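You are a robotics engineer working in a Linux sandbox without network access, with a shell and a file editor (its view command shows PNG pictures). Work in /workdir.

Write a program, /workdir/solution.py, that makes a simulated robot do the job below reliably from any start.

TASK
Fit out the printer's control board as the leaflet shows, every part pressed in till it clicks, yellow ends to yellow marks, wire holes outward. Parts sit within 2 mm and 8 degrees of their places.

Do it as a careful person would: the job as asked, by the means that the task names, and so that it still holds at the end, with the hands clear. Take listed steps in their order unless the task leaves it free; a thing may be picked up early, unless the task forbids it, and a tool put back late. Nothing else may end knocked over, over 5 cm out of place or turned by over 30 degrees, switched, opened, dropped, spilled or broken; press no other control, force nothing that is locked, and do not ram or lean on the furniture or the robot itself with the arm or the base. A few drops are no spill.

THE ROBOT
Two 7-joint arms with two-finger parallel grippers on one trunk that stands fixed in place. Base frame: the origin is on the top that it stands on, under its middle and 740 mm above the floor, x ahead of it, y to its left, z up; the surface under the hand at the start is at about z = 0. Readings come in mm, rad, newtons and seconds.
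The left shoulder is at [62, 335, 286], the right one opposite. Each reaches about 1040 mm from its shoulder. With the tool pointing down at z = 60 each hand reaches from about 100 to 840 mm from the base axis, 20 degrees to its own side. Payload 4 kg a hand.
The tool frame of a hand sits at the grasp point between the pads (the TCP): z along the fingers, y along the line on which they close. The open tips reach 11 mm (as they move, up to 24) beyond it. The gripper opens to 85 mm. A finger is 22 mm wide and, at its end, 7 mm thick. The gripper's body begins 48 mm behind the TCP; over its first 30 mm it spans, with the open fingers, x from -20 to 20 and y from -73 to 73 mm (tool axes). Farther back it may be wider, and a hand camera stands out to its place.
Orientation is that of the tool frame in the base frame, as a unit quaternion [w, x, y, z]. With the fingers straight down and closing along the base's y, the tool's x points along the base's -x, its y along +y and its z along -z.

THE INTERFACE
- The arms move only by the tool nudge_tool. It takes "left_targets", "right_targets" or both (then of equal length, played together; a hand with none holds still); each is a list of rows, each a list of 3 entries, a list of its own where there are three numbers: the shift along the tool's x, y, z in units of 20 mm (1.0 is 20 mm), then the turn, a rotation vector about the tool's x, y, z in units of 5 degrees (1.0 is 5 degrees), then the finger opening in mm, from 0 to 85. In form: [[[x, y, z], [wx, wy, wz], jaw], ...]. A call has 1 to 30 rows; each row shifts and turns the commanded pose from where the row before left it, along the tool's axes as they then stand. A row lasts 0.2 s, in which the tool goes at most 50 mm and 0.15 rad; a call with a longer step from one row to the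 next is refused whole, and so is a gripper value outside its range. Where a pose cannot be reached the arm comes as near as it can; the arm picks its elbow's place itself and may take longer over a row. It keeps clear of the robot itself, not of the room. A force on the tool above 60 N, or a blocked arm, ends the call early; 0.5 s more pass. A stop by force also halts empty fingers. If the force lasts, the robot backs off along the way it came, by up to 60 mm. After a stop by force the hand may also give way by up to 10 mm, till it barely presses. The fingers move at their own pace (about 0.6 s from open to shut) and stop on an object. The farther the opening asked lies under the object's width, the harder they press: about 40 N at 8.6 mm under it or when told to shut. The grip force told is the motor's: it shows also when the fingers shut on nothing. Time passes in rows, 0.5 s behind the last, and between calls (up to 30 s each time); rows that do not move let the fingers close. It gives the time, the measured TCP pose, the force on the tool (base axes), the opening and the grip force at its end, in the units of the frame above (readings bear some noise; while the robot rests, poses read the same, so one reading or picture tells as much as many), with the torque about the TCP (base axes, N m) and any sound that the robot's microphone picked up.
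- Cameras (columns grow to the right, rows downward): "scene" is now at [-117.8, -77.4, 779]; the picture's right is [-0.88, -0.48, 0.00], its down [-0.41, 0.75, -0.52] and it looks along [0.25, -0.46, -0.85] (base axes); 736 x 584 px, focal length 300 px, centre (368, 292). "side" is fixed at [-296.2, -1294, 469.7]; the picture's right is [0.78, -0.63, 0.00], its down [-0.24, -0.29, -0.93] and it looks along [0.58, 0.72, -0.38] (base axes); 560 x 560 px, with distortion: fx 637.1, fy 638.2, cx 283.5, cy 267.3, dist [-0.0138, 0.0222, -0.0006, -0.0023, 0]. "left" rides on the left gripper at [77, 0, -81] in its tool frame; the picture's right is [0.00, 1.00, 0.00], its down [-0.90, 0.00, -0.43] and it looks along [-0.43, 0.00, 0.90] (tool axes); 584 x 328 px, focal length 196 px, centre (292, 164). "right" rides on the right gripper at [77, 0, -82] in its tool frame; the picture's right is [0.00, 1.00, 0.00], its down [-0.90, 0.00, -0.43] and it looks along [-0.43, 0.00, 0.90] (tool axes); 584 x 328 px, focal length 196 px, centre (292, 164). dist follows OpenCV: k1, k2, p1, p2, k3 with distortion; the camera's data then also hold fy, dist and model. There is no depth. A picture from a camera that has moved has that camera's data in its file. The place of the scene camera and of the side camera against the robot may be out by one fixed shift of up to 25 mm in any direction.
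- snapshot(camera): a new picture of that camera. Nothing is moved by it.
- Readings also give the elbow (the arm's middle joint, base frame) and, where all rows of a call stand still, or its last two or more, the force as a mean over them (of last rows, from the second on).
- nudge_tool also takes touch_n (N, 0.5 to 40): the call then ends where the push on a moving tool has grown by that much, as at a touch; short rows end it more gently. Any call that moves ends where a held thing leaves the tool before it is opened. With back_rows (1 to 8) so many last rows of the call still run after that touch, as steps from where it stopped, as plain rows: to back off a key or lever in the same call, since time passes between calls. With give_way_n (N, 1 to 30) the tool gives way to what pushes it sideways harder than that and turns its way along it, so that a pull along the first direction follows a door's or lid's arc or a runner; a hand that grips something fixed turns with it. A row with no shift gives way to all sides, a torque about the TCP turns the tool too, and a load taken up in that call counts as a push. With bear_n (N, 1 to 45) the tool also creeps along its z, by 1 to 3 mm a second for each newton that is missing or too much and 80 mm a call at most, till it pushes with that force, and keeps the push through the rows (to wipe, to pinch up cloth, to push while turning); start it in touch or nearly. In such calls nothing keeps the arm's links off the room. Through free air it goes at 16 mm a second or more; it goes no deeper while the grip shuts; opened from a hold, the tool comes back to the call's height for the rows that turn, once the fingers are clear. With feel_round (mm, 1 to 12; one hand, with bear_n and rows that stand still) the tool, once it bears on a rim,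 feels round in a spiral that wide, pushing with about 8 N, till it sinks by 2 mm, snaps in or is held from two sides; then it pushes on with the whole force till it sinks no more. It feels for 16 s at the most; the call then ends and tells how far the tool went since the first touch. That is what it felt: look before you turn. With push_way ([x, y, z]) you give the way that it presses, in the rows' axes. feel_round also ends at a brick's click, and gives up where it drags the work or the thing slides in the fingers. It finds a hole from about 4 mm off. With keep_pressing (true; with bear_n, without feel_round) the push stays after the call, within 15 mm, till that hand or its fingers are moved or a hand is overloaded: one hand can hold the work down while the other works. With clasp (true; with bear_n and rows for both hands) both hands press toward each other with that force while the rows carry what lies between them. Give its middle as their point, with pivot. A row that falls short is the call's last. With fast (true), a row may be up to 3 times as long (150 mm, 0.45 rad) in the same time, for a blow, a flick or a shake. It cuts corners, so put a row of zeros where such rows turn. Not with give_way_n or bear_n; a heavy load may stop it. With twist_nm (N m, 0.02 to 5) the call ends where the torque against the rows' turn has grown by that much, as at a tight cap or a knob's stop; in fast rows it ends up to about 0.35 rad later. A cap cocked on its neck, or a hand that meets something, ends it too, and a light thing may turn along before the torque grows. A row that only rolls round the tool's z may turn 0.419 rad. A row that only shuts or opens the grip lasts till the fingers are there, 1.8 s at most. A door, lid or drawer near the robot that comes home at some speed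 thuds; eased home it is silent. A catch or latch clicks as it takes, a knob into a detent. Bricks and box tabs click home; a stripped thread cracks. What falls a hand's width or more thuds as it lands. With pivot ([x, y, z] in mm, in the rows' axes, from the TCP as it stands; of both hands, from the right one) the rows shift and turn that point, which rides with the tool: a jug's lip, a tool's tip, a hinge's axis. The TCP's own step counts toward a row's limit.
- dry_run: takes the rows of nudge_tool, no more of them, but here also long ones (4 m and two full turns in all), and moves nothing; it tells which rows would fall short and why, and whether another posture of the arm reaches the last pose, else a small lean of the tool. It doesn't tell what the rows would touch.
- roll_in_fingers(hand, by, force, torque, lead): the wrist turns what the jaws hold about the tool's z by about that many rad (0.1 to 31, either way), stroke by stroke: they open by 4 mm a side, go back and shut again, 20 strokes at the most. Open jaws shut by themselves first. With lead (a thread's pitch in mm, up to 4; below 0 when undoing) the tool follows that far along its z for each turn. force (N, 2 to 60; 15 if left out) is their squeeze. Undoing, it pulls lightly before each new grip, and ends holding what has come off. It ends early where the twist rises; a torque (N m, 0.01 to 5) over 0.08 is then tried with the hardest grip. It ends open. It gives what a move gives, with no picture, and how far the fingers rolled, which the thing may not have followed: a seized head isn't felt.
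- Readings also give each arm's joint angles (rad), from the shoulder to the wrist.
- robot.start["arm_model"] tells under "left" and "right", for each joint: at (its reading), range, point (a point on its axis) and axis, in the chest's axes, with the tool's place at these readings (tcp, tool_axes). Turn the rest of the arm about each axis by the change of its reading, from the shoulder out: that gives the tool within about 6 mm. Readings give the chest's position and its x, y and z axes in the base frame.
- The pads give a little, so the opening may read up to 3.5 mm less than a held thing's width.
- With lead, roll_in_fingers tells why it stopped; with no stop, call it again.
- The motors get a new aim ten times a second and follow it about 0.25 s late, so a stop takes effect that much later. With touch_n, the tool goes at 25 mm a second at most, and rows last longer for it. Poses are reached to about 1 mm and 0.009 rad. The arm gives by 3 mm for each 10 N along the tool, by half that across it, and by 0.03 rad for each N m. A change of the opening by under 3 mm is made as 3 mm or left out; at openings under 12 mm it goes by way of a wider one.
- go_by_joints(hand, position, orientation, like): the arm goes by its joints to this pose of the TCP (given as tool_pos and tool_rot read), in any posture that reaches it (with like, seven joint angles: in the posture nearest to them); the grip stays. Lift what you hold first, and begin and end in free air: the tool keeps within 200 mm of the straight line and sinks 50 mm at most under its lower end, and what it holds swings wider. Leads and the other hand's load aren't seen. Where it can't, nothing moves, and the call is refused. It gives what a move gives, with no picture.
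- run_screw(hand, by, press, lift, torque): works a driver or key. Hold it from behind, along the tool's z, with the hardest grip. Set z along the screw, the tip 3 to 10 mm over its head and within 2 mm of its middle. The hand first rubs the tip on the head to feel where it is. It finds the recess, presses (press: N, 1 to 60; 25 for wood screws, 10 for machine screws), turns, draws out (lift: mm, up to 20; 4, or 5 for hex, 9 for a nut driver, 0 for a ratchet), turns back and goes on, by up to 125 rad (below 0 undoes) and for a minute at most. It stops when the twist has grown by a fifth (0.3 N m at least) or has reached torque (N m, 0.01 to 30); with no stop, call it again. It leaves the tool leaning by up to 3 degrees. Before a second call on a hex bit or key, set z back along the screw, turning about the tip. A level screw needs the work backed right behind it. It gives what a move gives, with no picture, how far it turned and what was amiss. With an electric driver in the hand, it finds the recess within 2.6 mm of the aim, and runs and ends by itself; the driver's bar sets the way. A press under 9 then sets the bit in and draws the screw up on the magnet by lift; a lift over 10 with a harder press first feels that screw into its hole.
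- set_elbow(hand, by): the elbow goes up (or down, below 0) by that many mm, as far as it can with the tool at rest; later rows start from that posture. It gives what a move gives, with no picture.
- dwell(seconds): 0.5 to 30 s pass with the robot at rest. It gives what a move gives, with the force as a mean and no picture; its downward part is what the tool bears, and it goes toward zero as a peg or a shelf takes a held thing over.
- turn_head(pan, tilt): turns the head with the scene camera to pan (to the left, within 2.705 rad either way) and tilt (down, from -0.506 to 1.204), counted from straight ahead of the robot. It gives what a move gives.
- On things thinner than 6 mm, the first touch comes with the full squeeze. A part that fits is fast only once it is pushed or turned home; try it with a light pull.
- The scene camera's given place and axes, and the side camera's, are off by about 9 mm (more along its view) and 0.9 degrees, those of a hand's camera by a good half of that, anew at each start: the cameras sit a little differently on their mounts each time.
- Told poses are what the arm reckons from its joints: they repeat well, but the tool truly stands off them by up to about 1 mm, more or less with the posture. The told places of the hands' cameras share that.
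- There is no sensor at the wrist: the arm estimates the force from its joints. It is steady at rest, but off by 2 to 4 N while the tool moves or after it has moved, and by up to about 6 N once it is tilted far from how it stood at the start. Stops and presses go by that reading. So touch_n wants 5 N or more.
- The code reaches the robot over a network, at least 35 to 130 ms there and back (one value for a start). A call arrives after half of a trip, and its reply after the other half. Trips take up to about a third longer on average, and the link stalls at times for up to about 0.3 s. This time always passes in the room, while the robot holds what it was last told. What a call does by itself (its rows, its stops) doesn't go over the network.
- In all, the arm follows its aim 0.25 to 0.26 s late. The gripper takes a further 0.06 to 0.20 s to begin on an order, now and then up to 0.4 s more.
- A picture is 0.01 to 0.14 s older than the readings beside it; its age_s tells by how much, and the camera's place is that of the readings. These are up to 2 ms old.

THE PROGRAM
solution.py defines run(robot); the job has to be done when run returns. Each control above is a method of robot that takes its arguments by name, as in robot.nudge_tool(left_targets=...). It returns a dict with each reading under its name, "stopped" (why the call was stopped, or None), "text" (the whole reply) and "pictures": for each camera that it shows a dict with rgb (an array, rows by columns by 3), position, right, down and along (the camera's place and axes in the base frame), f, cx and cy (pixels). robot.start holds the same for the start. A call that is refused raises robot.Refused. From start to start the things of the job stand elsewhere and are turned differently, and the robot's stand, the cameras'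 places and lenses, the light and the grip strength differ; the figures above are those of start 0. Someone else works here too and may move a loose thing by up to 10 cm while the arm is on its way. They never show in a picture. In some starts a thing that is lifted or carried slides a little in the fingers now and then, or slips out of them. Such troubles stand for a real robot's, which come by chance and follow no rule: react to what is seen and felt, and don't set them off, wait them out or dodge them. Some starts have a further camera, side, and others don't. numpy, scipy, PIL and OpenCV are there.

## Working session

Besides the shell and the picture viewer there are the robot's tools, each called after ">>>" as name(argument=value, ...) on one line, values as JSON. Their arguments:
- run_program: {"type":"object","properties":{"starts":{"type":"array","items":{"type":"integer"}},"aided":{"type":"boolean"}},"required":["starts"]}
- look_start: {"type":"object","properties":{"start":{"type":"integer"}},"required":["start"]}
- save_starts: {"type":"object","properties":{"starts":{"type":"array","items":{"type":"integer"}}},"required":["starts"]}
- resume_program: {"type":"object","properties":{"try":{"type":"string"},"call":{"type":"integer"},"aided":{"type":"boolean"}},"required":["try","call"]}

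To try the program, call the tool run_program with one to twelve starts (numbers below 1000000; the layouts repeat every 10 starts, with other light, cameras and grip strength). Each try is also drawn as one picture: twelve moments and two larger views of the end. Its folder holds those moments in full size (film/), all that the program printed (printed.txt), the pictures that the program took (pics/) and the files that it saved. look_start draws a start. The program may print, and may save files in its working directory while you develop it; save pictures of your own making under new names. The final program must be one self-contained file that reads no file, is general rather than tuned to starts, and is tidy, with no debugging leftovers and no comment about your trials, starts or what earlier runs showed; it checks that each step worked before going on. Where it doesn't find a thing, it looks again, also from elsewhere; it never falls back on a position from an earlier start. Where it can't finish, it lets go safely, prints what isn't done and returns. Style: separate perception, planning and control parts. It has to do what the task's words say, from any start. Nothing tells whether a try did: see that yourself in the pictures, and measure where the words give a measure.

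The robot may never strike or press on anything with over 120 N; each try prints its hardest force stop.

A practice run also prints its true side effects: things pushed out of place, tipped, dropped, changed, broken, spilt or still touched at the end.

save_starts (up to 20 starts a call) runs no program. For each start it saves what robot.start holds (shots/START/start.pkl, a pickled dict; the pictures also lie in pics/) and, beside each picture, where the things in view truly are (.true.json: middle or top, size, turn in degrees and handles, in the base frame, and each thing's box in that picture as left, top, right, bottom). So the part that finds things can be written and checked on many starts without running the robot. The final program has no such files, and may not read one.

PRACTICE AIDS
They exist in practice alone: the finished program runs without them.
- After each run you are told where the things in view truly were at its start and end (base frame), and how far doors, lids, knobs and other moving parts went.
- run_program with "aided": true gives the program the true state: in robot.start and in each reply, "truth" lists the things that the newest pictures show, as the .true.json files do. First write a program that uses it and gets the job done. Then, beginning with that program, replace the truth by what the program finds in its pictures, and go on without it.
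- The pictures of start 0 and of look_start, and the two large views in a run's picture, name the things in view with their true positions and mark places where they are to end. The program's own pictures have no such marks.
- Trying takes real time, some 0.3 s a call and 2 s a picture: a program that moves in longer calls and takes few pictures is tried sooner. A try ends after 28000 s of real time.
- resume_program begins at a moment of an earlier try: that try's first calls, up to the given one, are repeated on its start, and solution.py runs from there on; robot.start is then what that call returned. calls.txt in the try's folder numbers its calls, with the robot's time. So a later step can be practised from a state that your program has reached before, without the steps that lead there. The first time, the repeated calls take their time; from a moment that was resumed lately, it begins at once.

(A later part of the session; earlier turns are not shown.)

```bash
cd /workdir; cat src/c_fit.py src/d_camera.py
```

```text
# ======================================================================================
# Perception: drawing shapes and fitting them to pictures
# ======================================================================================

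@dataclass
class View:
    """A picture, its camera's pose and what the hand was doing."""
    rgb: np.ndarray
    camera: np.ndarray
    f: float
    centre: np.ndarray
    blur: float = 0.7
    tool: np.ndarray = None
    gap: float = 85.0
    hand: str = ''
    free: np.ndarray = None
    ground: np.ndarray = None

    def project(self, points):
        p = apply(inverse(self.camera), points)
        return self.centre + self.f * p[..., :2] / np.maximum(p[..., 2:], 1.0)

    def shows(self, points):
        """Which of the points fall on free pixels of the picture."""
        u, v = np.rint(self.project(points)).astype(int).T
        h, w = self.free.shape
        inside = (u >= 0) & (u < w) & (v >= 0) & (v < h) & (apply(inverse(self.camera), points)[:, 2] > 20)
        return inside & (self.free[v.clip(0, h - 1), u.clip(0, w - 1)] > 0)

    def rays(self, pixels):
        p = (np.asarray(pixels, float) - self.centre) / self.f
        return np.concatenate([p, np.ones_like(p[..., :1])], -1) @ self.camera[:3, :3].T

    def on_plane(self, pixels, z):
        r = self.rays(pixels)
        return self.camera[:3, 3] + r * ((z - self.camera[2, 3]) / np.minimum(r[..., 2:], -1e-3))

    def window(self, points, margin):
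        """The pixel box (left, top, right, bottom) around these points."""
        uv = self.project(points)
        size = self.rgb.shape[1::-1]
        low = np.clip(np.floor(uv.min(0)) - margin, 0, size)
        high = np.clip(np.ceil(uv.max(0)) + margin, 0, size)
        return np.r_[low, high].astype(int)


def crop(image, window):
    return image[window[1]:window[3], window[0]:window[2]]


def smooth(image, sigma):
    return cv2.GaussianBlur(image, (0, 0), sigma, borderType=cv2.BORDER_REPLICATE).reshape(image.shape)


def is_board_green(rgb):
    return (rgb[..., 1] > 1.3 * rgb[..., 0]) & (rgb[..., 1] > 1.1 * rgb[..., 2])


def fill_in(image, weight, sigma):
    """Smooth estimate of the image from the pixels that carry weight."""
    stack = np.dstack([image * weight[..., None], weight]).astype(np.float32)
    small = cv2.resize(stack, None, fx=.25, fy=.25, interpolation=cv2.INTER_AREA)
    wide = cv2.resize(smooth(small, sigma), stack.shape[1::-1])
    stack = smooth(stack, sigma) + 0.01 * wide + 1e-6 * stack.mean((0, 1))
    return stack[..., :3] / np.maximum(stack[..., 3:], 1e-12)


def draw(view, window, bodies, fine=1):
    """Paints (shape, pose) bodies in order; gives face numbers per pixel and a table of the faces.

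    A table row holds the body, the face's shade group, its material and its plane of inverse depth.
    """
    ids = np.zeros(((window[3] - window[1]) * fine, (window[2] - window[0]) * fine), np.uint16)
    table = [(-1, 0, -1, 0, 0, 0)]
    origin = (view.centre - window[:2] + 0.5) * fine - 0.5
    for body, (shape, at) in enumerate(bodies):
        seen = inverse(view.camera) @ at
        eye = inverse(seen)[:3, 3]
        corners = apply(seen, shape.corners)
        uv = origin + view.f * fine * corners[..., :2] / np.maximum(corners[..., 2:], 1.0)
        shown = (corners[..., 2].min(1) > 5) & (uv.max(1) > 0).all(1) & (uv.min(1) < ids.shape[::-1]).all(1)
        uv = (uv * 16).astype(np.float32)
        height = np.stack([eye - shape.low, eye - shape.high], -1).reshape(-1, 6)
        facing = (height * (-1, 1, -1, 1, -1, 1) > 0.01) & shape.has_face
        for box in shape.back_to_front(eye):
            if not shown[box]:
                continue
            hull = None
            if shape.hulls[box] is not None:
                p = apply(seen, shape.hulls[box])
                hull = cv2.convexHull(((origin + view.f * fine * p[:, :2] / p[:, 2:]) * 16).astype(np.float32))
            for face in np.flatnonzero(facing[box]):
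                polygon = uv[box, FACE_CORNERS[face]]
                if hull is not None:
                    polygon = cv2.intersectConvexConvex(polygon, hull)[1]
                    if polygon is None:
                        continue
                cv2.fillConvexPoly(ids, np.rint(polygon).astype(np.int32), len(table), cv2.LINE_8, 4)
                table.append((body, 1 + 1000 * body + 6 * shape.group[box] + face, shape.material[box],
                              *(-seen[:3, face // 2] / height[box, face])))
    return ids, np.array(table)


class Comparison:
    """A drawing of bodies, coloured to match a window of a picture, and what is left over."""

    def __init__(self, view, window, bodies, soften=0.0, fine=3, true_colours=False):
        self.view, self.window, self.bodies = view, window, bodies
        self.sigma = float(np.hypot(view.blur, soften))
        image = np.ascontiguousarray(crop(view.rgb, window))
        self.image = smooth(image, soften) if soften else image
        ids, self.table = draw(view, window, bodies, fine)
        self.ids = ids[fine // 2::fine, fine // 2::fine]
        _, first, label = np.unique(self.table[:, 1], return_index=True, return_inverse=True)
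        self.materials = self.table[first, 2].astype(int)
        h, w, k = *image.shape[:2], len(first)
        cell = (np.arange(h * fine)[:, None] // fine * w + np.arange(w * fine) // fine) * k
        cover = np.bincount((cell + label[ids]).ravel(), minlength=h * w * k).astype(np.float32)
        self.cover = smooth(cover.reshape(h, w, k), self.sigma) / fine ** 2
        self.trust = np.clip(1 - 4 * self.cover[..., self.materials == MATERIAL['any']].sum(-1), 0, 1)
        if view.free is not None:
            self.trust = self.trust * crop(view.free, window)
        self._colour(true_colours)

    def _colour(self, true_colours):
        """Flat colours for the faces; smooth ones for the background and the circuit board."""
        self.drawn = np.zeros_like(self.image)
        flat = (self.materials >= 0) & (self.materials != MATERIAL['pcb'])
        for ground in (self.materials < 0, self.materials == MATERIAL['pcb']):
            if ground.any():
                share = self.cover[..., ground].sum(-1)
                pure = np.clip(share * 25 - 24, 0, 1) * self.trust
                if self.view.ground is not None:
                    pure = pure * (crop(self.view.ground, self.window) if ground[0] else is_board_green(self.image))
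                self.drawn += share[..., None] * fill_in(self.image, pure + 1e-9, 2 + self.sigma)
        a = self.cover.reshape(-1, len(flat))[:, flat]
        rows = np.flatnonzero(a.sum(1) > 0.02)
        rest = (self.image - self.drawn).reshape(-1, 3)[rows]
        usual = COLOURS[self.materials[flat]] * 0.8
        weight = self.trust.ravel()[rows]
        colours = usual
        for _ in range(2):
            aw = a[rows].T * weight
            colours = np.linalg.solve(aw @ a[rows] + 0.3 * np.eye(len(usual)), aw @ rest + 0.3 * usual)
            weight = self.trust.ravel()[rows] / (1 + ((rest - a[rows] @ colours) ** 2).sum(1) / 0.5 ** 2)
        if true_colours:
            colours = nearest_shade(colours, self.materials[flat])
        self.colours = dict(zip(np.flatnonzero(flat), colours))
        self.drawn += (a @ colours.astype(np.float32)).reshape(self.image.shape)
        self.left = self.image - self.drawn
        self.error = (self.left ** 2).sum(-1)

    def cost(self, scale=0.3):
        return float((np.log1p(self.error / scale ** 2) * self.trust).sum())

    def mean_cost(self):
        return self.cost() / (self.trust.sum() + 1e-3)

    def rays(self):
        h, w = self.ids.shape
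        return np.meshgrid((np.arange(w) + self.window[0] - self.view.centre[0]) / self.view.f,
                           (np.arange(h) + self.window[1] - self.view.centre[1]) / self.view.f)

    def nearness(self, body):
        """The inverse depth of one body's pixels; zero elsewhere."""
        u, v = self.rays()
        plane = (self.table[:, 3:] * (self.table[:, :1] == body))[self.ids]
        return (plane[..., 0] * u + plane[..., 1] * v + plane[..., 2]).astype(np.float32)

    def normal_equations(self, body, scale=0.25):
        """For a small motion of one body, in its own frame."""
        (u, v), near = self.rays(), self.nearness(body)
        near = cv2.dilate(near, np.ones((2 * int(1.5 * self.sigma + 1) + 1,) * 2, np.uint8))
        du, dv = (cv2.Sobel(self.drawn, cv2.CV_32F, i, 1 - i, ksize=1) / 2 for i in (1, 0))
        use = (near > 0) & ((du ** 2 + dv ** 2).sum(-1) > (0.03 / self.sigma) ** 2) & (self.trust > 0)
        u, v, near, du, dv = u[use], v[use], near[use], du[use], dv[use]
        to_body = inverse(self.bodies[body][1]) @ self.view.camera
        points = apply(to_body, np.c_[u, v, np.ones_like(u)] / near[:, None])
        slope = np.stack([du, dv, -du * u[:, None] - dv * v[:, None]], -1)
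        slope = -(self.view.f * near)[:, None, None] * slope @ to_body[:3, :3].T
        jacobian = np.concatenate([slope, np.cross(points[:, None], slope)], -1).reshape(-1, 6)
        weight = np.repeat(self.trust[use] / (scale ** 2 + self.error[use]), 3) / max(1.0, self.sigma ** 2)
        weighted = jacobian.T * weight
        return weighted @ jacobian, weighted @ self.left[use].ravel()


def about_point(point):
    """Takes a small motion of a pose to the shift of one of its points and the turn."""
    carry = np.eye(6)
    carry[:3, 3:] = np.cross(point, np.eye(3))
    return carry


def least_doubt(shape, at, view):
    """The covariance that one view leaves of a pose however sharp it is: widest along the line of sight."""
    middle = shape.outline.mean(0)
    sight = apply(inverse(at), view.camera[:3, 3]) - middle
    doubt = np.diag([0.002 * np.linalg.norm(sight)] * 3 + [0.35 / shape.radius] * 3) ** 2
    doubt[:3, :3] += np.outer(sight, sight) * (0.25 / shape.radius) ** 2
    back = about_point(-middle)
    return back @ doubt @ back.T


def fit_pose(shape, start, views, softens, prior, scenery=(), windows=None, **options):
    """Refines a shape's pose in the views. prior(pose) gives an offset and its stiffness.

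    Returns the pose, its information matrix (in the shape's frame) and the last comparisons.
    """
    at = start
    for soften in softens:
        for _ in range(4):
            info, pull, seen = np.zeros((6, 6)), np.zeros(6), []
            for i, view in enumerate(views):
                window = windows[i] if windows else view.window(apply(at, shape.outline), int(7 + 3 * soften))
                if min(window[2:] - window[:2]) < 8:
                    continue
                bodies = [*scenery, (shape, at)]
                seen.append(Comparison(view, window, bodies, soften, 2 if soften > 1 else 3, **options))
                h, g = seen[-1].normal_equations(len(bodies) - 1)
                damping = np.linalg.inv(np.eye(6) + h @ least_doubt(shape, at, view))
                info, pull = info + damping @ h, pull + damping @ g
            offset, held = prior(at)
            step = np.linalg.solve(info + held + np.diag([1e-2] * 3 + [1.0] * 3), pull - held @ offset)
            size = np.linalg.norm(step[:3]) + shape.radius * np.linalg.norm(step[3:])
            at = at @ twist(step * min(1, (3 + 3 * soften) / (size + 1e-9)))
            if size < 0.06 + 0.3 * soften:
                break
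    return at, info, seen


def held_near(anchor, mm, degrees, about=(0, 0, 0), axes=np.eye(3)):
    """A prior that holds the point `about` of a pose near `anchor`, by so much along and about the axes."""
    spread = np.r_[np.broadcast_to(mm, 3), np.radians(np.broadcast_to(degrees, 3))]
    carry = about_point(about)

    def prior(at):
        to_axes = np.kron(np.eye(2), axes.T @ at[:3, :3]) @ carry
        offset = -untwist(inverse(at @ shift(about)) @ anchor @ shift(about))
        return np.linalg.solve(carry, offset), to_axes.T @ np.diag(spread ** -2.0) @ to_axes
    return prior


CAMERA_MOUNT = shift(77, 0, -81.5) @ turn(EY, -25.5) @ turn(EZ, 90)
OPEN_ZONE = (-40, 330)


def tip_reach(gap):
    """How far the finger tips stand beyond the TCP; they swing on links of 57.5 mm."""
    return np.sqrt(57.5 ** 2 - (gap / 2 - 5.7) ** 2) - 33.0


def gripper_blocks(gap):
    """Convex blocks, in the tool frame, that cover the gripper as its camera sees it. The pads come first."""
    y, z = gap / 2, tip_reach(gap)

    def prism(x, *outline):
        return np.array([(side * x, *corner) for side in (-1, 1) for corner in outline])
    finger = [prism(11, (y, z), (y + 7, z), (y + 7, z - 38), (y, z - 38)),
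              prism(7.5, (y + 6, z - 3), (y + 10, z - 4), (y + 14, z - 25), (y + 19, z - 42), (y + 6, z - 52)),
              prism(13.5, (y + 2, z - 41), (y + 8, z - 34), (y + 28, z - 44), (y + 33, z - 50), (y + 4, z - 57)),
              prism(19.5, (y + 1, z - 44), (y + 8, z - 38), (y + 15, z - 45), (20, -84), (6, -80)),
              prism(8, (y + 21, z - 47), (y + 33, z - 45), (74 + y / 20, -72), (58, -95), (20, -80))]
    return [block * (1, side, 1) for block in finger for side in (1, -1)] + [prism(30, (-38, -62), (38, -62), (38, -90), (-38, -90))]


def clear_of_gripper(view, margin):
    """Mask of the pixels that the gripper leaves free."""
    hidden = np.zeros(view.rgb.shape[:2], np.uint8)
    for block in gripper_blocks(view.gap):
        cv2.fillConvexPoly(hidden, cv2.convexHull(np.rint(view.project(apply(view.tool, block))).astype(np.int32)), 1)
    return 1 - cv2.dilate(hidden, np.ones((2 * margin + 1,) * 2, np.uint8)).astype(np.float32)


def in_open_zone(view):
    """Mask of the pixels that look at the strip before the robot where no furniture stands."""
    h, w = view.rgb.shape[:2]
    x = view.on_plane(np.dstack(np.meshgrid(np.arange(w), np.arange(h))), 0)[..., 0]
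    return (x > OPEN_ZONE[0]) & (x < OPEN_ZONE[1])


def hide_balls(view, balls):
    """Takes what the balls cover out of the view's free pixels."""
    seen = apply(inverse(view.camera), balls[:, :3])
    for (u, v), at, radius in zip(view.project(balls[:, :3]), seen, balls[:, 3]):
        if at[2] > 1.2 * radius and np.linalg.norm(at[:2]) < 2.5 * at[2]:
            cv2.circle(view.free, (int(u), int(v)), int(view.f * radius * np.linalg.norm(at) / at[2] ** 2), 0, -1)


class HandCamera:
    """What has been found out about a hand's camera."""

    def __init__(self, hand):
        self.hand, self.mount, self.blur, self.grey = hand, CAMERA_MOUNT.copy(), 0.7, np.full(3, 105.0)
        self.calibrated = False

    def view(self, picture, tool, gap, robot_balls):
        """The picture with its colours taken against the bench top's grey."""
        view = View(np.float32(picture['rgb']), tool @ self.mount, picture['f'],
                    np.array([picture['cx'], picture['cy']]) - 0.5, self.blur, tool, gap, self.hand)
        view.free = clear_of_gripper(view, 3)
        hide_balls(view, robot_balls)
        top = view.rgb[(view.free > 0) & in_open_zone(view) & (np.ptp(view.rgb, axis=-1) < 0.2 * view.rgb.max(-1))]
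        if len(top) > 8000:
            self.grey = np.median(top, axis=0)
        view.rgb /= np.float32(self.grey)
        return view

    def revised(self, view):
        """An earlier view with the camera as it is known now."""
        view = replace(view, camera=view.tool @ self.mount, blur=self.blur)
        return replace(view, free=view.free * clear_of_gripper(view, 3))
```

```bash
cd /workdir; cat src/e_things.py
```

```text
# ======================================================================================
# Perception: the parts
# ======================================================================================

HUE_LIMITS = (12, 36, 70, 175, 246, 325)
RED, ORANGE, YELLOW, GREEN, BLUE, PURPLE, WHITE = range(7)
USUAL_HUES = {
    STEPPER: [(0, 15, 8, 0, 62, 12, 3), (0, 6, 3, 0, 13, 75, 3)],
    EXTRUDER: [(1, 36, 56, 0, 0, 6, 1), (0, 12, 10, 0, 2, 73, 3)],
    FUSE_20: [(0, 3, 92, 0, 0, 0, 5)], FUSE_15: [(0, 0, 0, 0, 90, 0, 10)], FUSE_10: [(88, 2, 0, 0, 0, 0, 10)],
    RELAY: [(0, 1, 1, 0, 1, 0, 97)], RADIO: [(0, 5, 15, 0, 42, 1, 37), (0, 10, 10, 0, 70, 1, 9)],
    NARROW: [(0, 0, 0, 97, 0, 0, 3)], WIDE: [(2, 96, 0, 0, 0, 0, 2)], BRIDGE: [(2, 97, 0, 0, 0, 0, 1)],
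}
HUE_MATERIALS = {RED: 'red orange', ORANGE: 'orange gold yellow pins', YELLOW: 'yellow gold pins', GREEN: 'green',
                 BLUE: 'blue navy purple metal', PURPLE: 'purple', WHITE: 'white metal gold any'}
LONGEST_SMALL_PART = 75.0
GOOD_READING, FAIR_READING = 0.5, 0.3


@dataclass
class Blob:
    """A coloured patch in a view: its pixels, the box round it on the bench and its share of each hue."""
    view: View
    pixels: np.ndarray
    pose: np.ndarray
    size: np.ndarray
    hues: np.ndarray
    whole: bool

    @property
    def distance(self):
        """From the camera; a blob that is cut off counts as a far one."""
        return np.linalg.norm((self.view.camera - self.pose)[:3, 3]) + 500 * (not self.whole)

    def share_in(self, mask):
        return mask[self.pixels[:, 1], self.pixels[:, 0]].mean()

    def likeness(self, kind):
        """From 0 to 1."""
        if (kind is BRIDGE) != (self.size[1] > LONGEST_SMALL_PART) and (self.whole or kind is not BRIDGE):
            return 0.0
        return max(np.sqrt(self.hues * usual / 100).sum() for usual in USUAL_HUES[kind])


def hue_classes(view, bare):
    """For each pixel its hue; -1 for grey and for the holders' pink."""
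    soft = smooth(view.rgb, 0.6)
    angle = cv2.cvtColor(soft, cv2.COLOR_RGB2HSV)[..., 0]
    hue = np.digitize(angle, HUE_LIMITS) % 6
    hue[(angle > 312) & (angle < 354) & (soft[..., 0] < 2.5 * soft[..., 1])] = -1
    top = fill_in(soft, bare + np.float32(1e-4), 10).mean(-1)
    white = soft.min(-1) > 1.3 * np.maximum(top, 0.75)
    return np.where(colourfulness(soft) > 0.27, hue, np.where(white, WHITE, -1))


def foreign_hues(view, hue, shape, board):
    """Mask of the pixels whose hue nothing has that belongs to the board there."""
    ids, table = draw(view, np.r_[0, 0, view.rgb.shape[1::-1]], [(PLATE, board), (shape, board)])
    materials, margin = table[ids, 2], int(2 * view.f / np.linalg.norm((view.camera - board)[:3, 3]) + 1.5)
    foreign = np.zeros(hue.shape, bool)
    for own, names in HUE_MATERIALS.items():
        foreign |= (hue == own) & ~grown(np.isin(materials, [MATERIAL[name] for name in names.split()]), margin)
    return opened(foreign, 3)


def find_blobs(view, bare, holders, shape, board, strays):
    """Patches of the size of a part that lie amid the bare top and the holders; with `strays` also on the board."""
    hue = hue_classes(view, bare)
    on_holder = cover(view, [apply(at, HOLDER.outline) for at in holders], 3)
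    on_board = cover(view, apply(board, np.vstack([shape.corners, PLATE.corners[1:]])), 3)
    hue[on_holder & (hue == RED) & (view.rgb[..., 0] < np.maximum(2.5 * view.rgb[..., 1], 0.7))] = -1
    hue[grown(on_board, 3) & (hue == GREEN) & (view.rgb[..., 1] < 1.0)] = -1
    usable = (view.free > 0) & (~on_board | (strays and foreign_hues(view, hue, shape, board)))
    coloured = opened((hue >= 0) & usable, 2)
    fans = grown(opened(hue == ORANGE, 4), int(17 * view.f / view.camera[2, 3])) & (view.rgb.max(-1) < 0.5) & usable
    ground = bare | on_holder | on_board | cover(view, apply(board, PLATE.corners))
    cut = grown(np.pad(view.free[1:-1, 1:-1], 1) == 0, 1)
    count, labels, stats, _ = cv2.connectedComponentsWithStats(grown(coloured | fans, 1).astype(np.uint8))
    blobs = []
    for label in range(1, count):
        x, y, w, h, _ = stats[label]
        window = np.array([max(x - 12, 0), max(y - 12, 0), x + w + 12, y + h + 12])
        patch = crop(labels, window) == label
        pixels = np.argwhere(patch & crop(coloured, window))[:, ::-1] + window[:2]
        ring = grown(patch, 10) & ~grown(patch, 4) & (crop(view.free, window) > 0)
        if len(pixels) < 12:
            continue
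        z = 9 + (BOARD_HEIGHT + 3) * (on_board[pixels[:, 1], pixels[:, 0]].mean() > 0.6)
        (x, y), size, angle = cv2.minAreaRect(view.on_plane(pixels, z)[:, :2].astype(np.float32))
        hues = np.bincount(hue[pixels[:, 1], pixels[:, 0]], minlength=7) / len(pixels)
        longest, open_share = (260, 0.25) if hues[ORANGE] > 0.7 else (LONGEST_SMALL_PART, 0.45)
        if min(size) > 3.5 and 9 < max(size) < longest and crop(ground, window)[ring].sum() > open_share * ring.sum():
            blobs.append(Blob(view, pixels, shift(x, y, z) @ turn(EZ, angle + 90 * (size[0] > size[1])), np.sort(size), hues,
                              not cut[pixels[:, 1], pixels[:, 0]].any()))
    return blobs


def crossing(blobs):
    """Where the lines of sight to the blobs meet, kept near the bench top."""
    matrix, vector = np.diag([1e-4, 1e-4, 0.03]), np.diag([1e-4, 1e-4, 0.03]) @ blobs[0].pose[:3, 3]
    for blob in blobs:
        eye = blob.view.camera[:3, 3]
        way = unit(blob.pose[:3, 3] - eye)
        across = (np.eye(3) - np.outer(way, way)) * (1 if blob.whole else 0.05)
        matrix, vector = matrix + across, vector + across @ eye
    return np.linalg.solve(matrix, vector)


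class Patch:
    """A window of a view round a part, with how much better each material suits a pixel than what lies behind.

    The scenery is a list of (shape, pose); where it stands in front of the part, pixels are left out.
    """

    def __init__(self, view, outline, scenery=()):
        view = with_ground(view, outline)
        self.view, self.window, self.scenery = view, view.window(outline, 5), scenery
        image, free = crop(view.rgb, self.window), crop(view.free, self.window)
        if scenery:
            behind = Comparison(view, self.window, scenery, true_colours=True)
            depth = apply(inverse(view.camera), outline.mean(0))[2]
            free[grown(behind.nearness(len(scenery) - 1) > 1 / (depth - 13), 1)] = 0
            ground = behind.drawn
        else:
            ground = fill_in(image, crop(view.ground, self.window) * free + np.float32(1e-6), 3)

        def misfit(expected):
            return np.log1p(((image - expected) ** 2).sum(-1) / 0.3 ** 2) * free
        self.empty = misfit(ground)
        gains = np.array([self.empty - misfit(nearest_shade(image, m)) - 0.1 for m in MATERIAL.values()], np.float32)
        gains[MATERIAL['any']] = gains[1:].max(0) / 2
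        self.gains = np.pad(gains, ((0, 0), (1, 1), (1, 1)))

    def scores(self, shape, at, offsets):
        """How well the shape suits the window at a pose, moved by each of the offsets."""
        ids, table = draw(self.view, self.window, [(shape, at)])
        rows, columns = np.nonzero(ids)
        du, dv = np.rint(self.view.project(at[:3, 3] + offsets) - self.view.project(at[:3, 3])).astype(int).T[..., None]
        h, w = self.gains.shape[1:]
        return self.gains[table[ids[rows, columns], 2].astype(int), (rows + dv + 1).clip(0, h - 1), (columns + du + 1).clip(0, w - 1)].sum(1)


@dataclass
class Reading:
    """A part's kind and pose as read from views, the share of the picture's misfit that it explains, and its cost."""
    kind: Kind
    pose: np.ndarray
    explained: float
    cost: float


def with_ground(view, outline):
    """A copy of the view with a mask of the pixels that may show what lies behind a part."""
    soft = smooth(view.rgb, 0.6)
    pink = (soft[..., 0] > soft[..., 2]) & (soft[..., 2] > soft[..., 1]) & (soft[..., 0] < 2.5 * soft[..., 1])
    usual = np.median(crop(soft, view.window(outline, 16)).mean(-1))
    odd = ((colourfulness(soft) > 0.27) & ~pink) | (soft.min(-1) > 1.35 * max(usual, 0.75))
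    margin = int(3 * view.f / np.linalg.norm(view.camera[:3, 3] - outline.mean(0)) + view.blur)
    return replace(view, ground=np.float32(~grown(opened(odd, 2), margin)), free=view.free.copy())


def box_round(shape, at, margin):
    return apply(at, shape.outline + margin * (2 * CORNER_BITS - 1))


def same_pose(kind, a, b, mm=5, degrees=25):
    gaps = [apart(a @ shift(kind.middle), b @ turn(EZ, half) @ shift(kind.middle)) for half in (0, 180)[:1 + kind.reversible]]
    return any(gap[0] < mm and gap[1] < degrees for gap in gaps)


def about_middle(kind, at, mm, degrees):
    return held_near(at, mm, degrees, kind.middle)


def read_part(kind, at, patches, softens, prior, shape=None):
    views, windows, scenery = [p.view for p in patches], [p.window for p in patches], patches[0].scenery
    at, _, seen = fit_pose(shape or kind.shape, at, views, softens, prior, scenery, windows, true_colours=True)
    cost = sum(c.cost() + (p.empty * (1 - c.trust)).sum() * 0.3 for c, p in zip(seen, patches))
    own = [grown(c.nearness(len(scenery)) > 0, 1) * c.trust for c in seen]
    left = sum((np.log1p(c.error / 0.3 ** 2) * weight).sum() for c, weight in zip(seen, own))
    before = sum((p.empty * weight).sum() for p, weight in zip(patches, own))
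    return Reading(kind, at, 1 - (left + 5) / (before + 5), cost)


def resting(kind, at, levels, degrees=9):
    """The pose laid flat on one of the levels, if it nearly rests there."""
    rest = max(kind.rests, key=lambda r: r[2, :3] @ at[2, :3])
    if rest[2, :3] @ at[2, :3] < np.cos(np.radians(degrees)):
        return None
    flat = pose(Rotation.align_vectors([EZ], [at[:3, :3] @ rest[2, :3]])[0].as_matrix() @ at[:3, :3])
    middle, flat = apply(at, kind.middle), kind.set_down(flat)
    height = middle[2] - apply(flat, kind.middle)[2]
    level = min(levels, key=lambda z: abs(z - height))
    return shift(middle[0], middle[1], level) @ flat if abs(level - height) < 3.5 else None


def guesses(kind, centre, blob, leaning):
    """Poses in which a part may lie at a place."""
    yaws = range(0, 360, 15)
    if kind is BRIDGE:
        across = np.degrees(untwist(blob.pose)[5])
        return [shift(*centre[:2], 0) @ turn(EZ, across + off - np.degrees(np.arctan2(-rest[0, 1], rest[1, 1]))) @ rest
                for rest in kind.rests if abs(rest[2, 1]) < 0.2 for off in (-12, -6, 0, 6, 12, 168, 174, 180, 186, 192)]
    poses = [turn(EZ, yaw) @ rest for rest in kind.rests for yaw in yaws[:12 if kind.reversible and abs(rest[2, 2]) > 0.9 else 24]]
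    if leaning:
        poses += [kind.set_down(pose(rot)) for rot in Rotation.random(700, random_state=1).as_matrix()]
    return [shift(*centre[:2], leaning * max(0, centre[2] - apply(at, kind.middle)[2])) @ at for at in poses]


def look_alikes(kind, at, levels, leaning):
    """The other poses in which the part's body would fill about the same box."""
    centre, size = kind.body.outline.mean(0), np.ptp(kind.body.outline, axis=0)
    poses = [at]
    for rot in Rotation.create_group('O').as_matrix():
        other = at @ shift(centre) @ pose(rot) @ shift(-centre)
        other = other if leaning else resting(kind, other, levels, 16)
        if other is not None and np.abs(np.abs(rot) @ size - size).max() < 5 and not any(same_pose(kind, other, p, 9) for p in poses):
            poses.append(other)
    return poses[1:]


def recognise(blobs, kinds, levels, leaning, scenery):
    """Readings of the part that the blobs show from several sides, the best first."""
    centre, widest = crossing(blobs), max(blobs, key=lambda blob: (blob.whole, -blob.size[1]))
    half = np.r_[widest.size / 2 + 22, 26] if kinds == [BRIDGE] else np.array([1, 1, 0.8]) * max(19, widest.size[1] / 2 + 4)
    reach = 18 if kinds == [BRIDGE] else 4.5 + max(0, widest.size[1] - 30) / 2
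    outline = apply(shift(centre) @ pose(widest.pose[:3, :3]), half * (2 * CORNER_BITS - 1))
    patches = [Patch(blob.view, outline, scenery) for blob in blobs]
    steps = np.linspace(-reach, reach, 7 if reach < 7 else 11)
    offsets = np.array([(x, y, 0) for x in steps for y in steps])
    rough = []
    for kind in kinds:
        for at in guesses(kind, centre, widest, leaning):
            scores = sum(patch.scores(kind.shape, at, offsets) for patch in patches[:3])
            rough.append((scores.max(), kind, shift(offsets[scores.argmax()]) @ at))
    readings, tried = [], []
    for _, kind, at in sorted(rough, key=lambda guess: -guess[0]):
        if not any(kind is other and same_pose(kind, at, start, 8, 24) for other, start in tried):
            tried.append((kind, at))
            readings.append(read_part(kind, at, patches, [1.8, 0.9], about_middle(kind, at, (6, 6, 4), 12)))
            if len(tried) == 7 + 5 * leaning:
                break
    best = min(readings, key=lambda reading: reading.cost)
    for at in look_alikes(best.kind, best.pose, levels, leaning):
        readings.append(read_part(best.kind, at, patches, [1.5, 0.9], about_middle(best.kind, at, 3, 6)))
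    final = []
    for reading in sorted(readings, key=lambda r: r.cost):
        if len(final) < 3 and not any(r.kind is reading.kind and same_pose(r.kind, r.pose, reading.pose) for r in final):
            final.append(polish(reading, patches, levels, leaning))
    return sorted(final, key=lambda reading: reading.cost)


def polish(reading, patches, levels, leaning):
    """The reading fitted finely: flat on a level if that suits the pictures about as well."""
    kind = reading.kind
    free = read_part(kind, reading.pose, patches, [0.5, 0], about_middle(kind, reading.pose, 4, 8))
    flat = resting(kind, free.pose, levels)
    if flat is not None:
        flat = read_part(kind, flat, patches, [0.5, 0], about_middle(kind, flat, (4, 4, 0.3), (0.2, 0.2, 8)))
        if not leaning or flat.cost < 1.12 * free.cost:
            return flat
    return replace(free, cost=free.cost * (1.03 if leaning else 1.2))


def hole_evidence(kind, at, view):
    """Up to 1 where a view shows a terminal block's wire holes, or its plain back, as the pose has them; down to -1 if not."""
    sight = unit(apply(inverse(at), view.camera[:3, 3]) - kind.middle)
    if abs(sight[0]) < 0.25:
        return 0.0
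    at = fit_pose(kind.shape, at, [view], [1.2, 0.5], about_middle(kind, at, 1.5, 1.5))[0]
    points = np.array([[(np.sign(sight[0]) * 6.8, box.y + dy, z) for box in kind.shape.boxes if box.material == 'hole'
                        for dy in (-0.7, 0, 0.7) for z in zs] for zs in ((4.3, 5.3, 6.3), (10.3, 11, 11.7))])
    points = apply(at, points)
    if not view.shows(points.reshape(-1, 3)).all():
        return 0.0
    holes, plain = cv2.remap(view.rgb.max(-1), view.project(points).astype(np.float32), None, cv2.INTER_LINEAR).mean(1)
    weight = np.clip((abs(sight[0]) - 0.2) / 0.4, 0, 1) * np.clip(plain / 0.3 - 0.5, 0, 1)
    return float(np.sign(sight[0]) * np.clip((holes / plain - 0.8) / 0.14, -1, 1) * weight)


def confirm(kind, at, view, scenery):
    """The reading of a part from one near view, close to where it was found before and at the same height."""
    patch = Patch(view, box_round(kind.shape, at, 3), scenery)
    reading = read_part(kind, at, [patch], [1.5, 0.6, 0], about_middle(kind, at, (1, 1, 0.7), (0.2, 0.2, 1.5)))
    return replace(reading, pose=shift(0, 0, at[2, 3] - reading.pose[2, 3]) @ reading.pose)


def without(view, outlines, margin):
    """The view with what these convex things cover left out."""
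    return replace(view, free=view.free * ~cover(view, outlines, margin))


def locate_board(shape, board, view, place):
    """The board's pose as one near view shows it, fitted round one place on it."""
    window = view.window(apply(board, place + (70, 70, 10) * (2 * CORNER_BITS - 1)), 0)
    prior = held_near(board, (1.5, 1.5, 0.8), (0.15, 0.15, 0.4), place)
    return fit_pose(shape, board, [view], [1.8, 0.6, 0], prior, windows=[window], true_colours=True)[0]


def trued_up(view, shape, board, place):
    """The view with its camera moved so that the board shows just where it is known to be."""
    return replace(view, camera=board @ inverse(locate_board(shape, board, view, place)) @ view.camera)


def read_in_hand(kind, handle, held, view):
    """The reading of a held part over bare ground, in the tool frame. It may have slid and turned between the pads."""
    at, axes = view.tool @ held, view.tool[:3, :3]
    pivot = apply(at, handle.middle)
    patch = Patch(view, box_round(kind.shape, at, 7))

    def read(start, mm, degrees):
        prior = held_near(start, (mm, 0.4, mm), (0.7, degrees, 0.7), handle.middle, axes)
        return read_part(kind, start, [patch], [1.3, 0.6, 0], prior)
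    slides = np.arange(-9, 9.1, 0.5)[:, None] * unit(np.cross(axes[:, 1], pivot - view.camera[:3, 3]))
    rough = []
    for degrees in range(-40, 41, 8):
        turned = shift(pivot) @ turn(axes[:, 1], degrees) @ shift(-pivot) @ at
        scores = patch.scores(kind.shape, turned, slides)
        rough.append((scores.max(), shift(slides[scores.argmax()]) @ turned))
    kept = read(at, 0.7, 1.5)
    slid = min((read(start, 2, 6) for start in (at, max(rough, key=lambda guess: guess[0])[1])), key=lambda r: r.cost)
    has_slid = slid.cost < 0.8 * kept.cost and slid.explained > GOOD_READING and not same_pose(kind, slid.pose, at, 1.2, 90)
    reading = slid if has_slid else kept
    return replace(reading, pose=inverse(view.tool) @ reading.pose)


def read_in_seat(kind, goal, views, scenery):
    """Readings of a part that should sit in its seat: as it should, and as it may stand instead."""
    patches = [Patch(view, box_round(kind.body, goal, 5), scenery) for view in views]

    def read(at, mm, degrees):
        return read_part(kind, at, patches, [1.5, 0.6, 0], about_middle(kind, at, mm, degrees), kind.body)
    others = [read(goal @ shift(0, 0, up), 2, 10) for up in (0, 4)]
    return read(goal, 0.3, 1), others + [read(goal @ turn(EZ, 180), 0.3, 1)] * (not kind.reversible)
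```

```bash
cd /workdir; cat src/i_scout.py src/g_grasp.py
```

```text
# ======================================================================================
# Control: looking over the bench
# ======================================================================================

STRIP = 200.0


class Scout:
    """Leads the hand cameras over the bench and keeps the account of what lies there."""

    def __init__(self, crew, bench, head_picture):
        self.crew, self.bench, self.top = crew, bench, TopMap()
        eye, along = np.array(head_picture['position']), np.array(head_picture['along'])
        self.middle = float(np.clip(eye[1] - along[1] * eye[2] / min(along[2], -0.3), -700, 700))
        self.main = 'right' if self.middle < 0 else 'left'
        self.lost_at, self.blind = [], set()

    def survey(self):
        """Finds the board, the holders, the furniture and the parts that show from above."""
        hand, bench, strips = self.main, self.bench, {}
        self.crew.arms[hand].open_to(85)
        ways = np.sign(self.middle - self.crew.arms[hand].tool[1, 3]) * np.array([-2, -1, 0, 1, 2, 3, 4, 5, -3, -4, -5])
        for count, y in enumerate(self.middle + STRIP * ways):
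            strips[y] = self._overhead(hand, 240, y, 330) if abs(y) < 1050 else None
            if count >= 4 and strips[y] or count == 4:
                bench.board = find_board([view for view in strips.values() if view])
                if bench.board is not None:
                    break
        else:
            raise Trouble('the board was not found')
        self.middle = bench.board[1, 3]
        for y in np.r_[min(strips) - STRIP * np.arange(1, 4), max(strips) + STRIP * np.arange(1, 4)]:
            if abs(y - self.middle) < WORK_SPAN + 40:
                strips[y] = self._overhead(hand, 240, y, 330)
        if not self.calibrate(hand):
            raise Trouble(f'the {hand} camera could not be brought over the board')
        views = [self.crew.arms[hand].camera.revised(view) for view in strips.values() if view]
        bench.holders, bench.furniture = find_holders(views), Solids()
        for view in views:
            self.note(view)
        bench.furniture = self.top.furniture(replace(bench, parts=[part for part in bench.parts if part.long]).clutter())
        bench.parts = [part for part in bench.parts if self._in_work_area(part.centre)]

    def calibrate(self, hand):
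        """Finds out, from views of the board, how a hand's camera sits on its mount. Tells whether that is known."""
        bench, camera = self.bench, self.crew.arms[hand].camera
        if camera.calibrated or hand in self.blind:
            return camera.calibrated
        first = not self.crew.arms[other_hand(hand)].camera.calibrated
        views = list(itertools.islice(self._views(hand, bench.board[:3, 3], 175, WIDE_RAYS, by_turn=True), 6))
        if len(views) < 2:
            self.blind.add(hand)
            return False
        for _ in range(4):
            before = camera.mount
            camera.mount, board, camera.blur = calibrate(bench.board_shape(), views, bench.board, 20 if first else 1)
            bench.board = board if first else bench.board
            views = [camera.revised(view) for view in views]
            if max(apart(before, camera.mount)) < 1:
                break
        camera.calibrated = True
        return True

    def _overhead(self, hand, x, y, height):
        arm = self.crew.arms[hand]
        for tool in itertools.islice(overhead_poses(self.crew.motion(hand, True), arm.camera.mount, arm.tool, x, y, height), 3):
            with contextlib.suppress(NoWay):
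                self.crew.go(hand, tool)
                return self.crew.look(hand)
        return None

    def _views(self, hand, target, depth, rays, part=None, by_turn=False):
        """Views of a point from ever new sides; of a part whose pose is known, toward its telling side."""
        arm = self.crew.arms[hand]
        arm.open_to(85)
        vantages = Vantages(self.crew.motion(hand, True), arm.camera.mount,
                            self.bench.clutter(part) + self.bench.furniture, target, depth, rays)
        for _ in range(14):
            facing = part.pose[:3, 0 if part.kind in TERMINALS else 2] if part and part.kind else None
            tool = vantages.next(arm.tool, by_turn, facing)
            if tool is None:
                return
            try:
                self.crew.go(hand, tool)
            except NoWay:
                vantages.taken.pop()
            else:
                yield self.crew.look(hand)

    def _any_views(self, target, depth, rays, part=None):
        """Views by the main hand, and where that has none by the other."""
        for hand in (self.main, other_hand(self.main)):
            if self.calibrate(hand):
                yield from self._views(hand, target, depth, rays, part)

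    def _in_work_area(self, point):
        return (OPEN_ZONE[0] - 30 < point[0] < 560 and abs(point[1] - self.middle) < WORK_SPAN + 40
                and self.bench.furniture.clearance(np.r_[point, 0])[()] > -5)

    def _trued_up(self, view, point):
        place = apply(inverse(self.bench.board), point) * (1, 1, 0)
        return trued_up(view, self.bench.board_shape(), self.bench.board, place)

    def note(self, view, strays=False):
        """Enters the parts that a view shows anew and strikes out those that are gone.

        Gives the view's blobs; with `strays` also those on the board, which are not entered.
        """
        bench, bare = self.bench, bare_top(view)
        self.top.add(view, bare)
        bench.spots = self.top.spots(self.middle)
        eye = view.camera[:3, 3]
        blobs = find_blobs(view, bare, bench.holders, bench.board_shape(), bench.board, strays)
        blobs = [blob for blob in blobs if self._in_work_area(blob.pose[:3, 3]) and unit(eye - blob.pose[:3, 3])[2] > 0.5]
        plain = bare | is_pink(view.rgb)
        for part in bench.loose():
            corners = part.solids().corners()
            mask = cover(view, corners)
            own = [blob for blob in blobs if blob.share_in(mask) > 0.3]
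            if not own and view.shows(corners.reshape(-1, 3)).all() and plain[mask].mean() > 0.95:
                self.lose(part)
                continue
            nearest = min(own, key=lambda blob: np.linalg.norm(blob.pose[:3, 3] - part.centre), default=None)
            if nearest and not part.kind and not part.checked and nearest.whole and nearest.distance < part.distance - 20:
                part.take(nearest)
        self._enter([blob for blob in blobs if blob.pose[2, 3] < BOARD_HEIGHT], view)
        return blobs

    def _enter(self, blobs, view):
        known = cover(view, [corners for part in self.bench.loose() for corners in part.solids().corners()], 3)
        self.bench.parts += [Part().take(blob) for blob in blobs if blob.share_in(known) < 0.3]

    def lose(self, part):
        if part in self.bench.parts:
            self.bench.parts.remove(part)
            self.lost_at.append(part.centre)

    def inspect(self, part):
        """Reads the kind and pose of a part, and of those close to it, from near by."""
        part.forget()
        bench, seen, part.checked = self.bench, [], False
        stray = bench.beside_board(part.centre, 0) and not part.long
        rays = WIDE_RAYS + ((-0.45, -0.35), (0.45, -0.35)) if part.long else NEAR_RAYS
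        for view in self._any_views(part.centre, 165 if part.long else 105, rays, part):
            seen.append(self.note(self._trued_up(view, part.centre) if stray else view, stray))
            if part not in bench.parts:
                return
            if len(seen) in (3, 5, 7) and (self._read(part, seen) or len(seen) == (7 if part.kind else 5)):
                break
        else:
            self._read(part, seen)
        part.checked = True
        if part.kind is None and (part.centre[2] > BOARD_HEIGHT or len(self._blobs_of(part, seen)) < 2):
            bench.parts.remove(part)
        for other in bench.loose():
            if not other.kind and not other.checked and other.solids().clearance(np.r_[part.centre, 0], 99)[()] < 45:
                other.checked = self._read(other, seen)

    @staticmethod
    def _blobs_of(part, seen):
        def off(blob):
            sight = unit(blob.pose[:3, 3] - blob.view.camera[:3, 3])
            return np.linalg.norm(np.cross(blob.pose[:3, 3] - part.centre, sight))
        nearest = [min(blobs, key=off) for blobs in seen if blobs]
        return sorted((blob for blob in nearest if off(blob) < (70 if part.long else 18)), key=lambda blob: not blob.whole)

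    def _read(self, part, seen):
        """Sets the part's kind and pose if the views allow; tells whether they leave no doubt."""
        bench, blobs = self.bench, self._blobs_of(part, seen)
        if len(blobs) < 2:
            return False
        likeness = {kind: np.mean([blob.likeness(kind) for blob in blobs]) for kind in KINDS}
        kinds = [kind for kind in KINDS if likeness[kind] > max(0.4, max(likeness.values()) - 0.25)]
        kinds = [BRIDGE] if BRIDGE in kinds else kinds
        if not kinds:
            return False
        leaning = bool(bench.clutter(part).clearance(np.r_[crossing(blobs), 0])[()] < 15) and not part.long
        levels = [0.0] + [HOLDER.high[0, 2], BOARD_HEIGHT + PLATE.high[0, 2], BOARD_HEIGHT] * leaning
        readings = recognise(blobs, kinds, levels, leaning, bench.scenery(part))
        if readings[0].explained < GOOD_READING and not leaning and not part.long:
            readings = sorted(readings + recognise(blobs, kinds, levels, True, bench.scenery(part)), key=lambda reading: reading.cost)
        best = readings[0]
        if best.explained < FAIR_READING:
            return False
        part.kind, part.pose, part.likeness = best.kind, best.pose, likeness
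        alike, sure = [best.pose], best.explained > GOOD_READING and len(blobs) > 2
        if best.kind in TERMINALS:
            alike.append(best.pose @ turn(EZ, 180))
            evidence = sum(hole_evidence(best.kind, best.pose, blob.view) for blob in blobs)
            part.pose, sure = alike[evidence < 0], sure and abs(evidence) > 0.8
        rivals = [r for r in readings if r.kind is not best.kind or not any(same_pose(best.kind, r.pose, at) for at in alike)]
        return sure and all(r.cost > 1.04 * best.cost for r in rivals)

    def find(self, kind):
        """A loose part of this kind whose pose is known."""
        searches = self._searches(kind)
        for _ in range(90):
            ready = [part for part in self.bench.loose() if part.checked and part.kind is kind]
            likely = [part for part in self.bench.loose() if not part.checked and (
                part.kind is kind if part.kind else part.likeness[kind] > max(0.45, max(part.likeness.values()) - 0.2))]
            least = min((len(part.failures) for part in likely), default=np.inf)
            if any(len(part.failures) <= least + 1 for part in ready):
                return min(reversed(ready), key=lambda part: len(part.failures))
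            if likely:
                self.inspect(max(likely, key=lambda part: part.likeness[kind] - len(part.failures)))
            elif not next(searches, False):
                break
        raise NotFound(f'no {kind.name} was found')

    def _searches(self, kind):
        """Ever wider looks for a part that is missing."""
        while self.lost_at:
            point = np.r_[self.lost_at.pop()[:2], 10]
            for view in itertools.islice(self._any_views(point, 220, WIDE_RAYS), 2):
                self.note(view)
                yield True
            if self.bench.beside_board(point, 40):
                yield from self._search_board(kind)
        yield from self._search_gaps()
        for part in self.bench.loose():
            part.distance = np.inf
        for y in self.middle + 150 * np.array([0, -1, -2, -3, 1, 2, 3]):
            view = self._overhead(self.main, 220, y, 250)
            if view:
                self.note(view)
                yield True
        yield from self._search_board(kind)
        yield from self._search_edges()
        for part in sorted(self.bench.loose(), key=lambda part: -part.likeness[kind] - 0.5 * (part.kind is None))[:4]:
            self.inspect(part)
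            yield True

    def _search_gaps(self):
        """Looks where the top has not been seen bare."""
        tried = [arm.chain.column[0] for arm in self.crew.arms.values()] + [HEAD_POST[0]]
        for _ in range(10):
            cells = self.top.unexplained(self.middle, self.bench.clutter() + self.bench.furniture)
            cells = cells[ball_gaps(np.c_[cells, np.zeros(len(cells))][:, None], np.array(tried)) > 8]
            if not len(cells):
                return
            tried.append(np.r_[cells[np.abs(cells[:, 1] - self.middle).argmin()], 30])
            for view in itertools.islice(self._any_views(tried[-1][:3], 190, WIDE_RAYS), 1):
                self.note(view)
                yield True

    def _search_board(self, kind):
        """Looks for a part that lies on the board."""
        for y in (-50, 50):
            middle = apply(self.bench.board, (0, y, 0))
            for view in itertools.islice(self._any_views(middle, 150, WIDE_RAYS), 2):
                view = self._trued_up(view, middle)
                self._enter([blob for blob in self.note(view, True) if blob.likeness(kind) > 0.65], view)
                yield True

    def _search_edges(self):
        """Looks round the board from near by."""
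        for x, y in ((-85, -70), (-85, 70), (0, 120), (85, 70), (85, -70), (0, -120)):
            target = apply(self.bench.board, (x, y, 8 - BOARD_HEIGHT))
            for view in itertools.islice(self._any_views(target, 140, WIDE_RAYS), 2):
                self.note(view)
                yield True

    def check_seats(self, parts):
        """Looks whether these parts sit rightly in their seats; one that doesn't counts as loose again."""
        middle = np.mean([part.centre for part in parts], axis=0)
        spread = max(np.linalg.norm(part.centre - middle) + part.kind.body.radius for part in parts)
        views = list(itertools.islice(self._any_views(middle, 95 + 0.7 * spread, WIDE_RAYS, parts[0]), 2))
        for part in parts:
            part.checked = True
            if not self._sits(part, views):
                near = itertools.islice(self._any_views(part.centre, 165 if part.long else 100, NEAR_RAYS, part), 3)
                if not self._sits(part, list(near), True):
                    print(f'{part.seat.label}: the {part.kind.name} does not sit rightly')
                    part.forget()

    def _sits(self, part, views, if_unclear=False):
        views = [self._trued_up(view, part.centre) for view in views if view.shows(part.centre[None]).all()]
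        if not views:
            return if_unclear
        planned, others = read_in_seat(part.kind, part.pose, views, self.bench.scenery(part))
        off = [r for r in others if not same_pose(part.kind, r.pose, part.pose, 1.8, 7)]
        if part.kind in TERMINALS:
            off = [r for r in off if r.pose[:3, 0] @ part.pose[:3, 0] > 0]
            if sum(hole_evidence(part.kind, part.pose, view) for view in views) < (-0.8 if if_unclear else 0.5):
                return False
        if if_unclear:
            return planned.explained > 0.15 and all(r.cost > 0.8 * planned.cost for r in off)
        return planned.explained > FAIR_READING and all(r.cost > 0.92 * planned.cost for r in off)


# ======================================================================================
# Planning: grasps
# ======================================================================================

CELL = 0.4
ACROSS, ALONG = np.arange(-17, 17.01, CELL), np.arange(-8, 24, CELL)
BOX_EDGES = np.array([(a, b) for a in range(8) for b in range(a) if a ^ b in (1, 2, 4)])
APPROACHES = np.arange(0, 360, 4)
MOST_TILT = 70


def grip_frame(handle, approach):
    """Tool axes at the handle's middle, in the part's frame."""
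    y = np.eye(3)[handle.axis]
    z = turn(y, approach)[:3, :3] @ (EX if handle.axis == 2 else -EZ)
    return pose(np.c_[np.cross(y, z), y, z], handle.middle)


def sections(corners, near, far):
    """Outlines (x, z) of what boxes have between y = near and y = far."""
    a, b = corners[:, BOX_EDGES[:, 0]], corners[:, BOX_EDGES[:, 1]]
    run = b[..., 1] - a[..., 1]
    cuts = np.sort((np.array([near, far]) - a[..., 1:2]) / np.where(np.abs(run) < 1e-6, 1e-6, run)[..., None])
    inside = (cuts[..., 1] > 0) & (cuts[..., 0] < 1)
    points = (a[:, :, None] + np.clip(cuts, 0, 1)[..., None] * (b - a)[:, :, None])[..., ::2]
    return [cv2.convexHull(p[keep].reshape(-1, 2).astype(np.float32))[:, 0] for p, keep in zip(points, inside) if keep.any()]


class PadMap:
    """For one way of closing, maps over the pad's place: its middle line ACROSS and its tip ALONG the tool."""

    ORIGIN = np.array([ACROSS[0] - 16, ALONG[0] - 42])
    SIZE = (int((np.ptp(ALONG) + 47) / CELL), int((np.ptp(ACROSS) + 32) / CELL))
    PAD = (int(PAD_WIDTH / CELL), int(PAD_LENGTH / CELL))

    @classmethod
    def paint(cls, outlines, approach):
        image = np.zeros(cls.SIZE, np.uint8)
        rot = turn(EY, -approach)[:3:2, :3:2]
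        for outline in outlines:
            points = (outline @ rot.T - cls.ORIGIN) / CELL * 8
            cv2.fillConvexPoly(image, np.rint(points).astype(np.int32), 1, cv2.LINE_8, 3)
        return image

    @classmethod
    def _cut(cls, image):
        left, top = np.rint((np.array([ACROSS[0], ALONG[0]]) - cls.ORIGIN) / CELL).astype(int)
        return image[top:top + len(ALONG), left:left + len(ACROSS)]

    @classmethod
    def clearance(cls, outlines, approach):
        distance = cv2.distanceTransform(1 - cls.paint(outlines, approach), cv2.DIST_L2, 3) * CELL
        kernel = np.ones(cls.PAD[::-1], np.uint8)
        return np.minimum(cls._cut(cv2.erode(distance, kernel, anchor=(cls.PAD[0] // 2, cls.PAD[1] - 1))), 4.0)

    @classmethod
    def sums(cls, image):
        anchor = (cls.PAD[0] // 2, cls.PAD[1] - 1)
        return cls._cut(cv2.boxFilter(image.astype(np.float32), -1, cls.PAD, anchor=anchor, normalize=False)) * CELL ** 2


def finger_outlines(handle, corners, opening, first=0.4):
    """Outlines of the boxes (corners in the part's frame) that lie in the way of either finger."""
    corners = apply(inverse(grip_frame(handle, 0)), corners)
    near, far = handle.width / 2 + first, handle.width / 2 + opening + PAD_THICK + 0.8
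    return sections(corners, near, far) + sections(corners, -far, -near)


@dataclass
class Grasp:
    """Where the tool is in the part's frame when the fingers hold it."""
    handle: Handle
    tool: np.ndarray
    cost: float
    margins: tuple = ()

    def flipped(self):
        return Grasp(self.handle, self.tool @ turn(EZ, 180), self.cost, self.margins)


@functools.lru_cache(maxsize=None)
def hold_cost(kind, handle, approach):
    """How poorly the pads would hold, for each of their places."""
    frame = inverse(grip_frame(handle, 0))
    face = sections(apply(frame, np.where(CORNER_BITS, handle.high, handle.low))[None], -1, 1)
    image = PadMap.paint(face, approach)
    area = PadMap.sums(image)
    own = PadMap.clearance(finger_outlines(handle, kind.shape.corners, 3), approach)
    cost = 60 / (area + 1) + 0.02 * np.abs(ACROSS) + margin_cost(own + 0.3)
    return np.where(area > 9, cost, np.inf).astype(np.float16)


def margin_cost(margin):
    return np.where(margin > 0.5, 1.5 * np.maximum(2.2 - margin, 0) ** 2 - 0.05 * margin + 0.2, np.inf)


def tilt_of(tool):
    return np.degrees(np.arccos(np.clip(-tool[..., 2, 2], -1, 1)))


def grasps(kind, ends, seating=False):
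    """The grasps that suit a part at all of the ends, best first. An end is (pose, solids, opening)."""
    found = []
    for handle in kind.handles:
        lever = np.linalg.norm((handle.middle - kind.weight_at)[:2])
        if seating and lever > 20:
            continue
        tilts = np.array([[tilt_of(at @ grip_frame(handle, a)) for a in APPROACHES] for at, _, _ in ends])
        usable = np.flatnonzero(tilts.max(0) <= MOST_TILT)
        if not len(usable):
            continue
        outlines = [finger_outlines(handle, apply(inverse(at), solids.near(apply(at, handle.middle), 60).corners()), opening, -0.5)
                    for at, solids, opening in ends]
        for i in usable:
            margins = [PadMap.clearance(o, APPROACHES[i]) for o in outlines]
            cost = hold_cost(kind, handle, APPROACHES[i]) + sum(margin_cost(m) for m in margins)
            row, column = np.unravel_index(cost.argmin(), cost.shape)
            if np.isfinite(cost[row, column]):
                tool = grip_frame(handle, APPROACHES[i]) @ shift(ACROSS[column], 0, ALONG[row] - tip_reach(handle.width))
                found.append(Grasp(handle, tool, cost[row, column] + lever / 80 + ((tilts[:, i] / 60) ** 2).sum(),
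                                   tuple(m[row, column] for m in margins)))
    return sorted(found, key=lambda grasp: grasp.cost)
```

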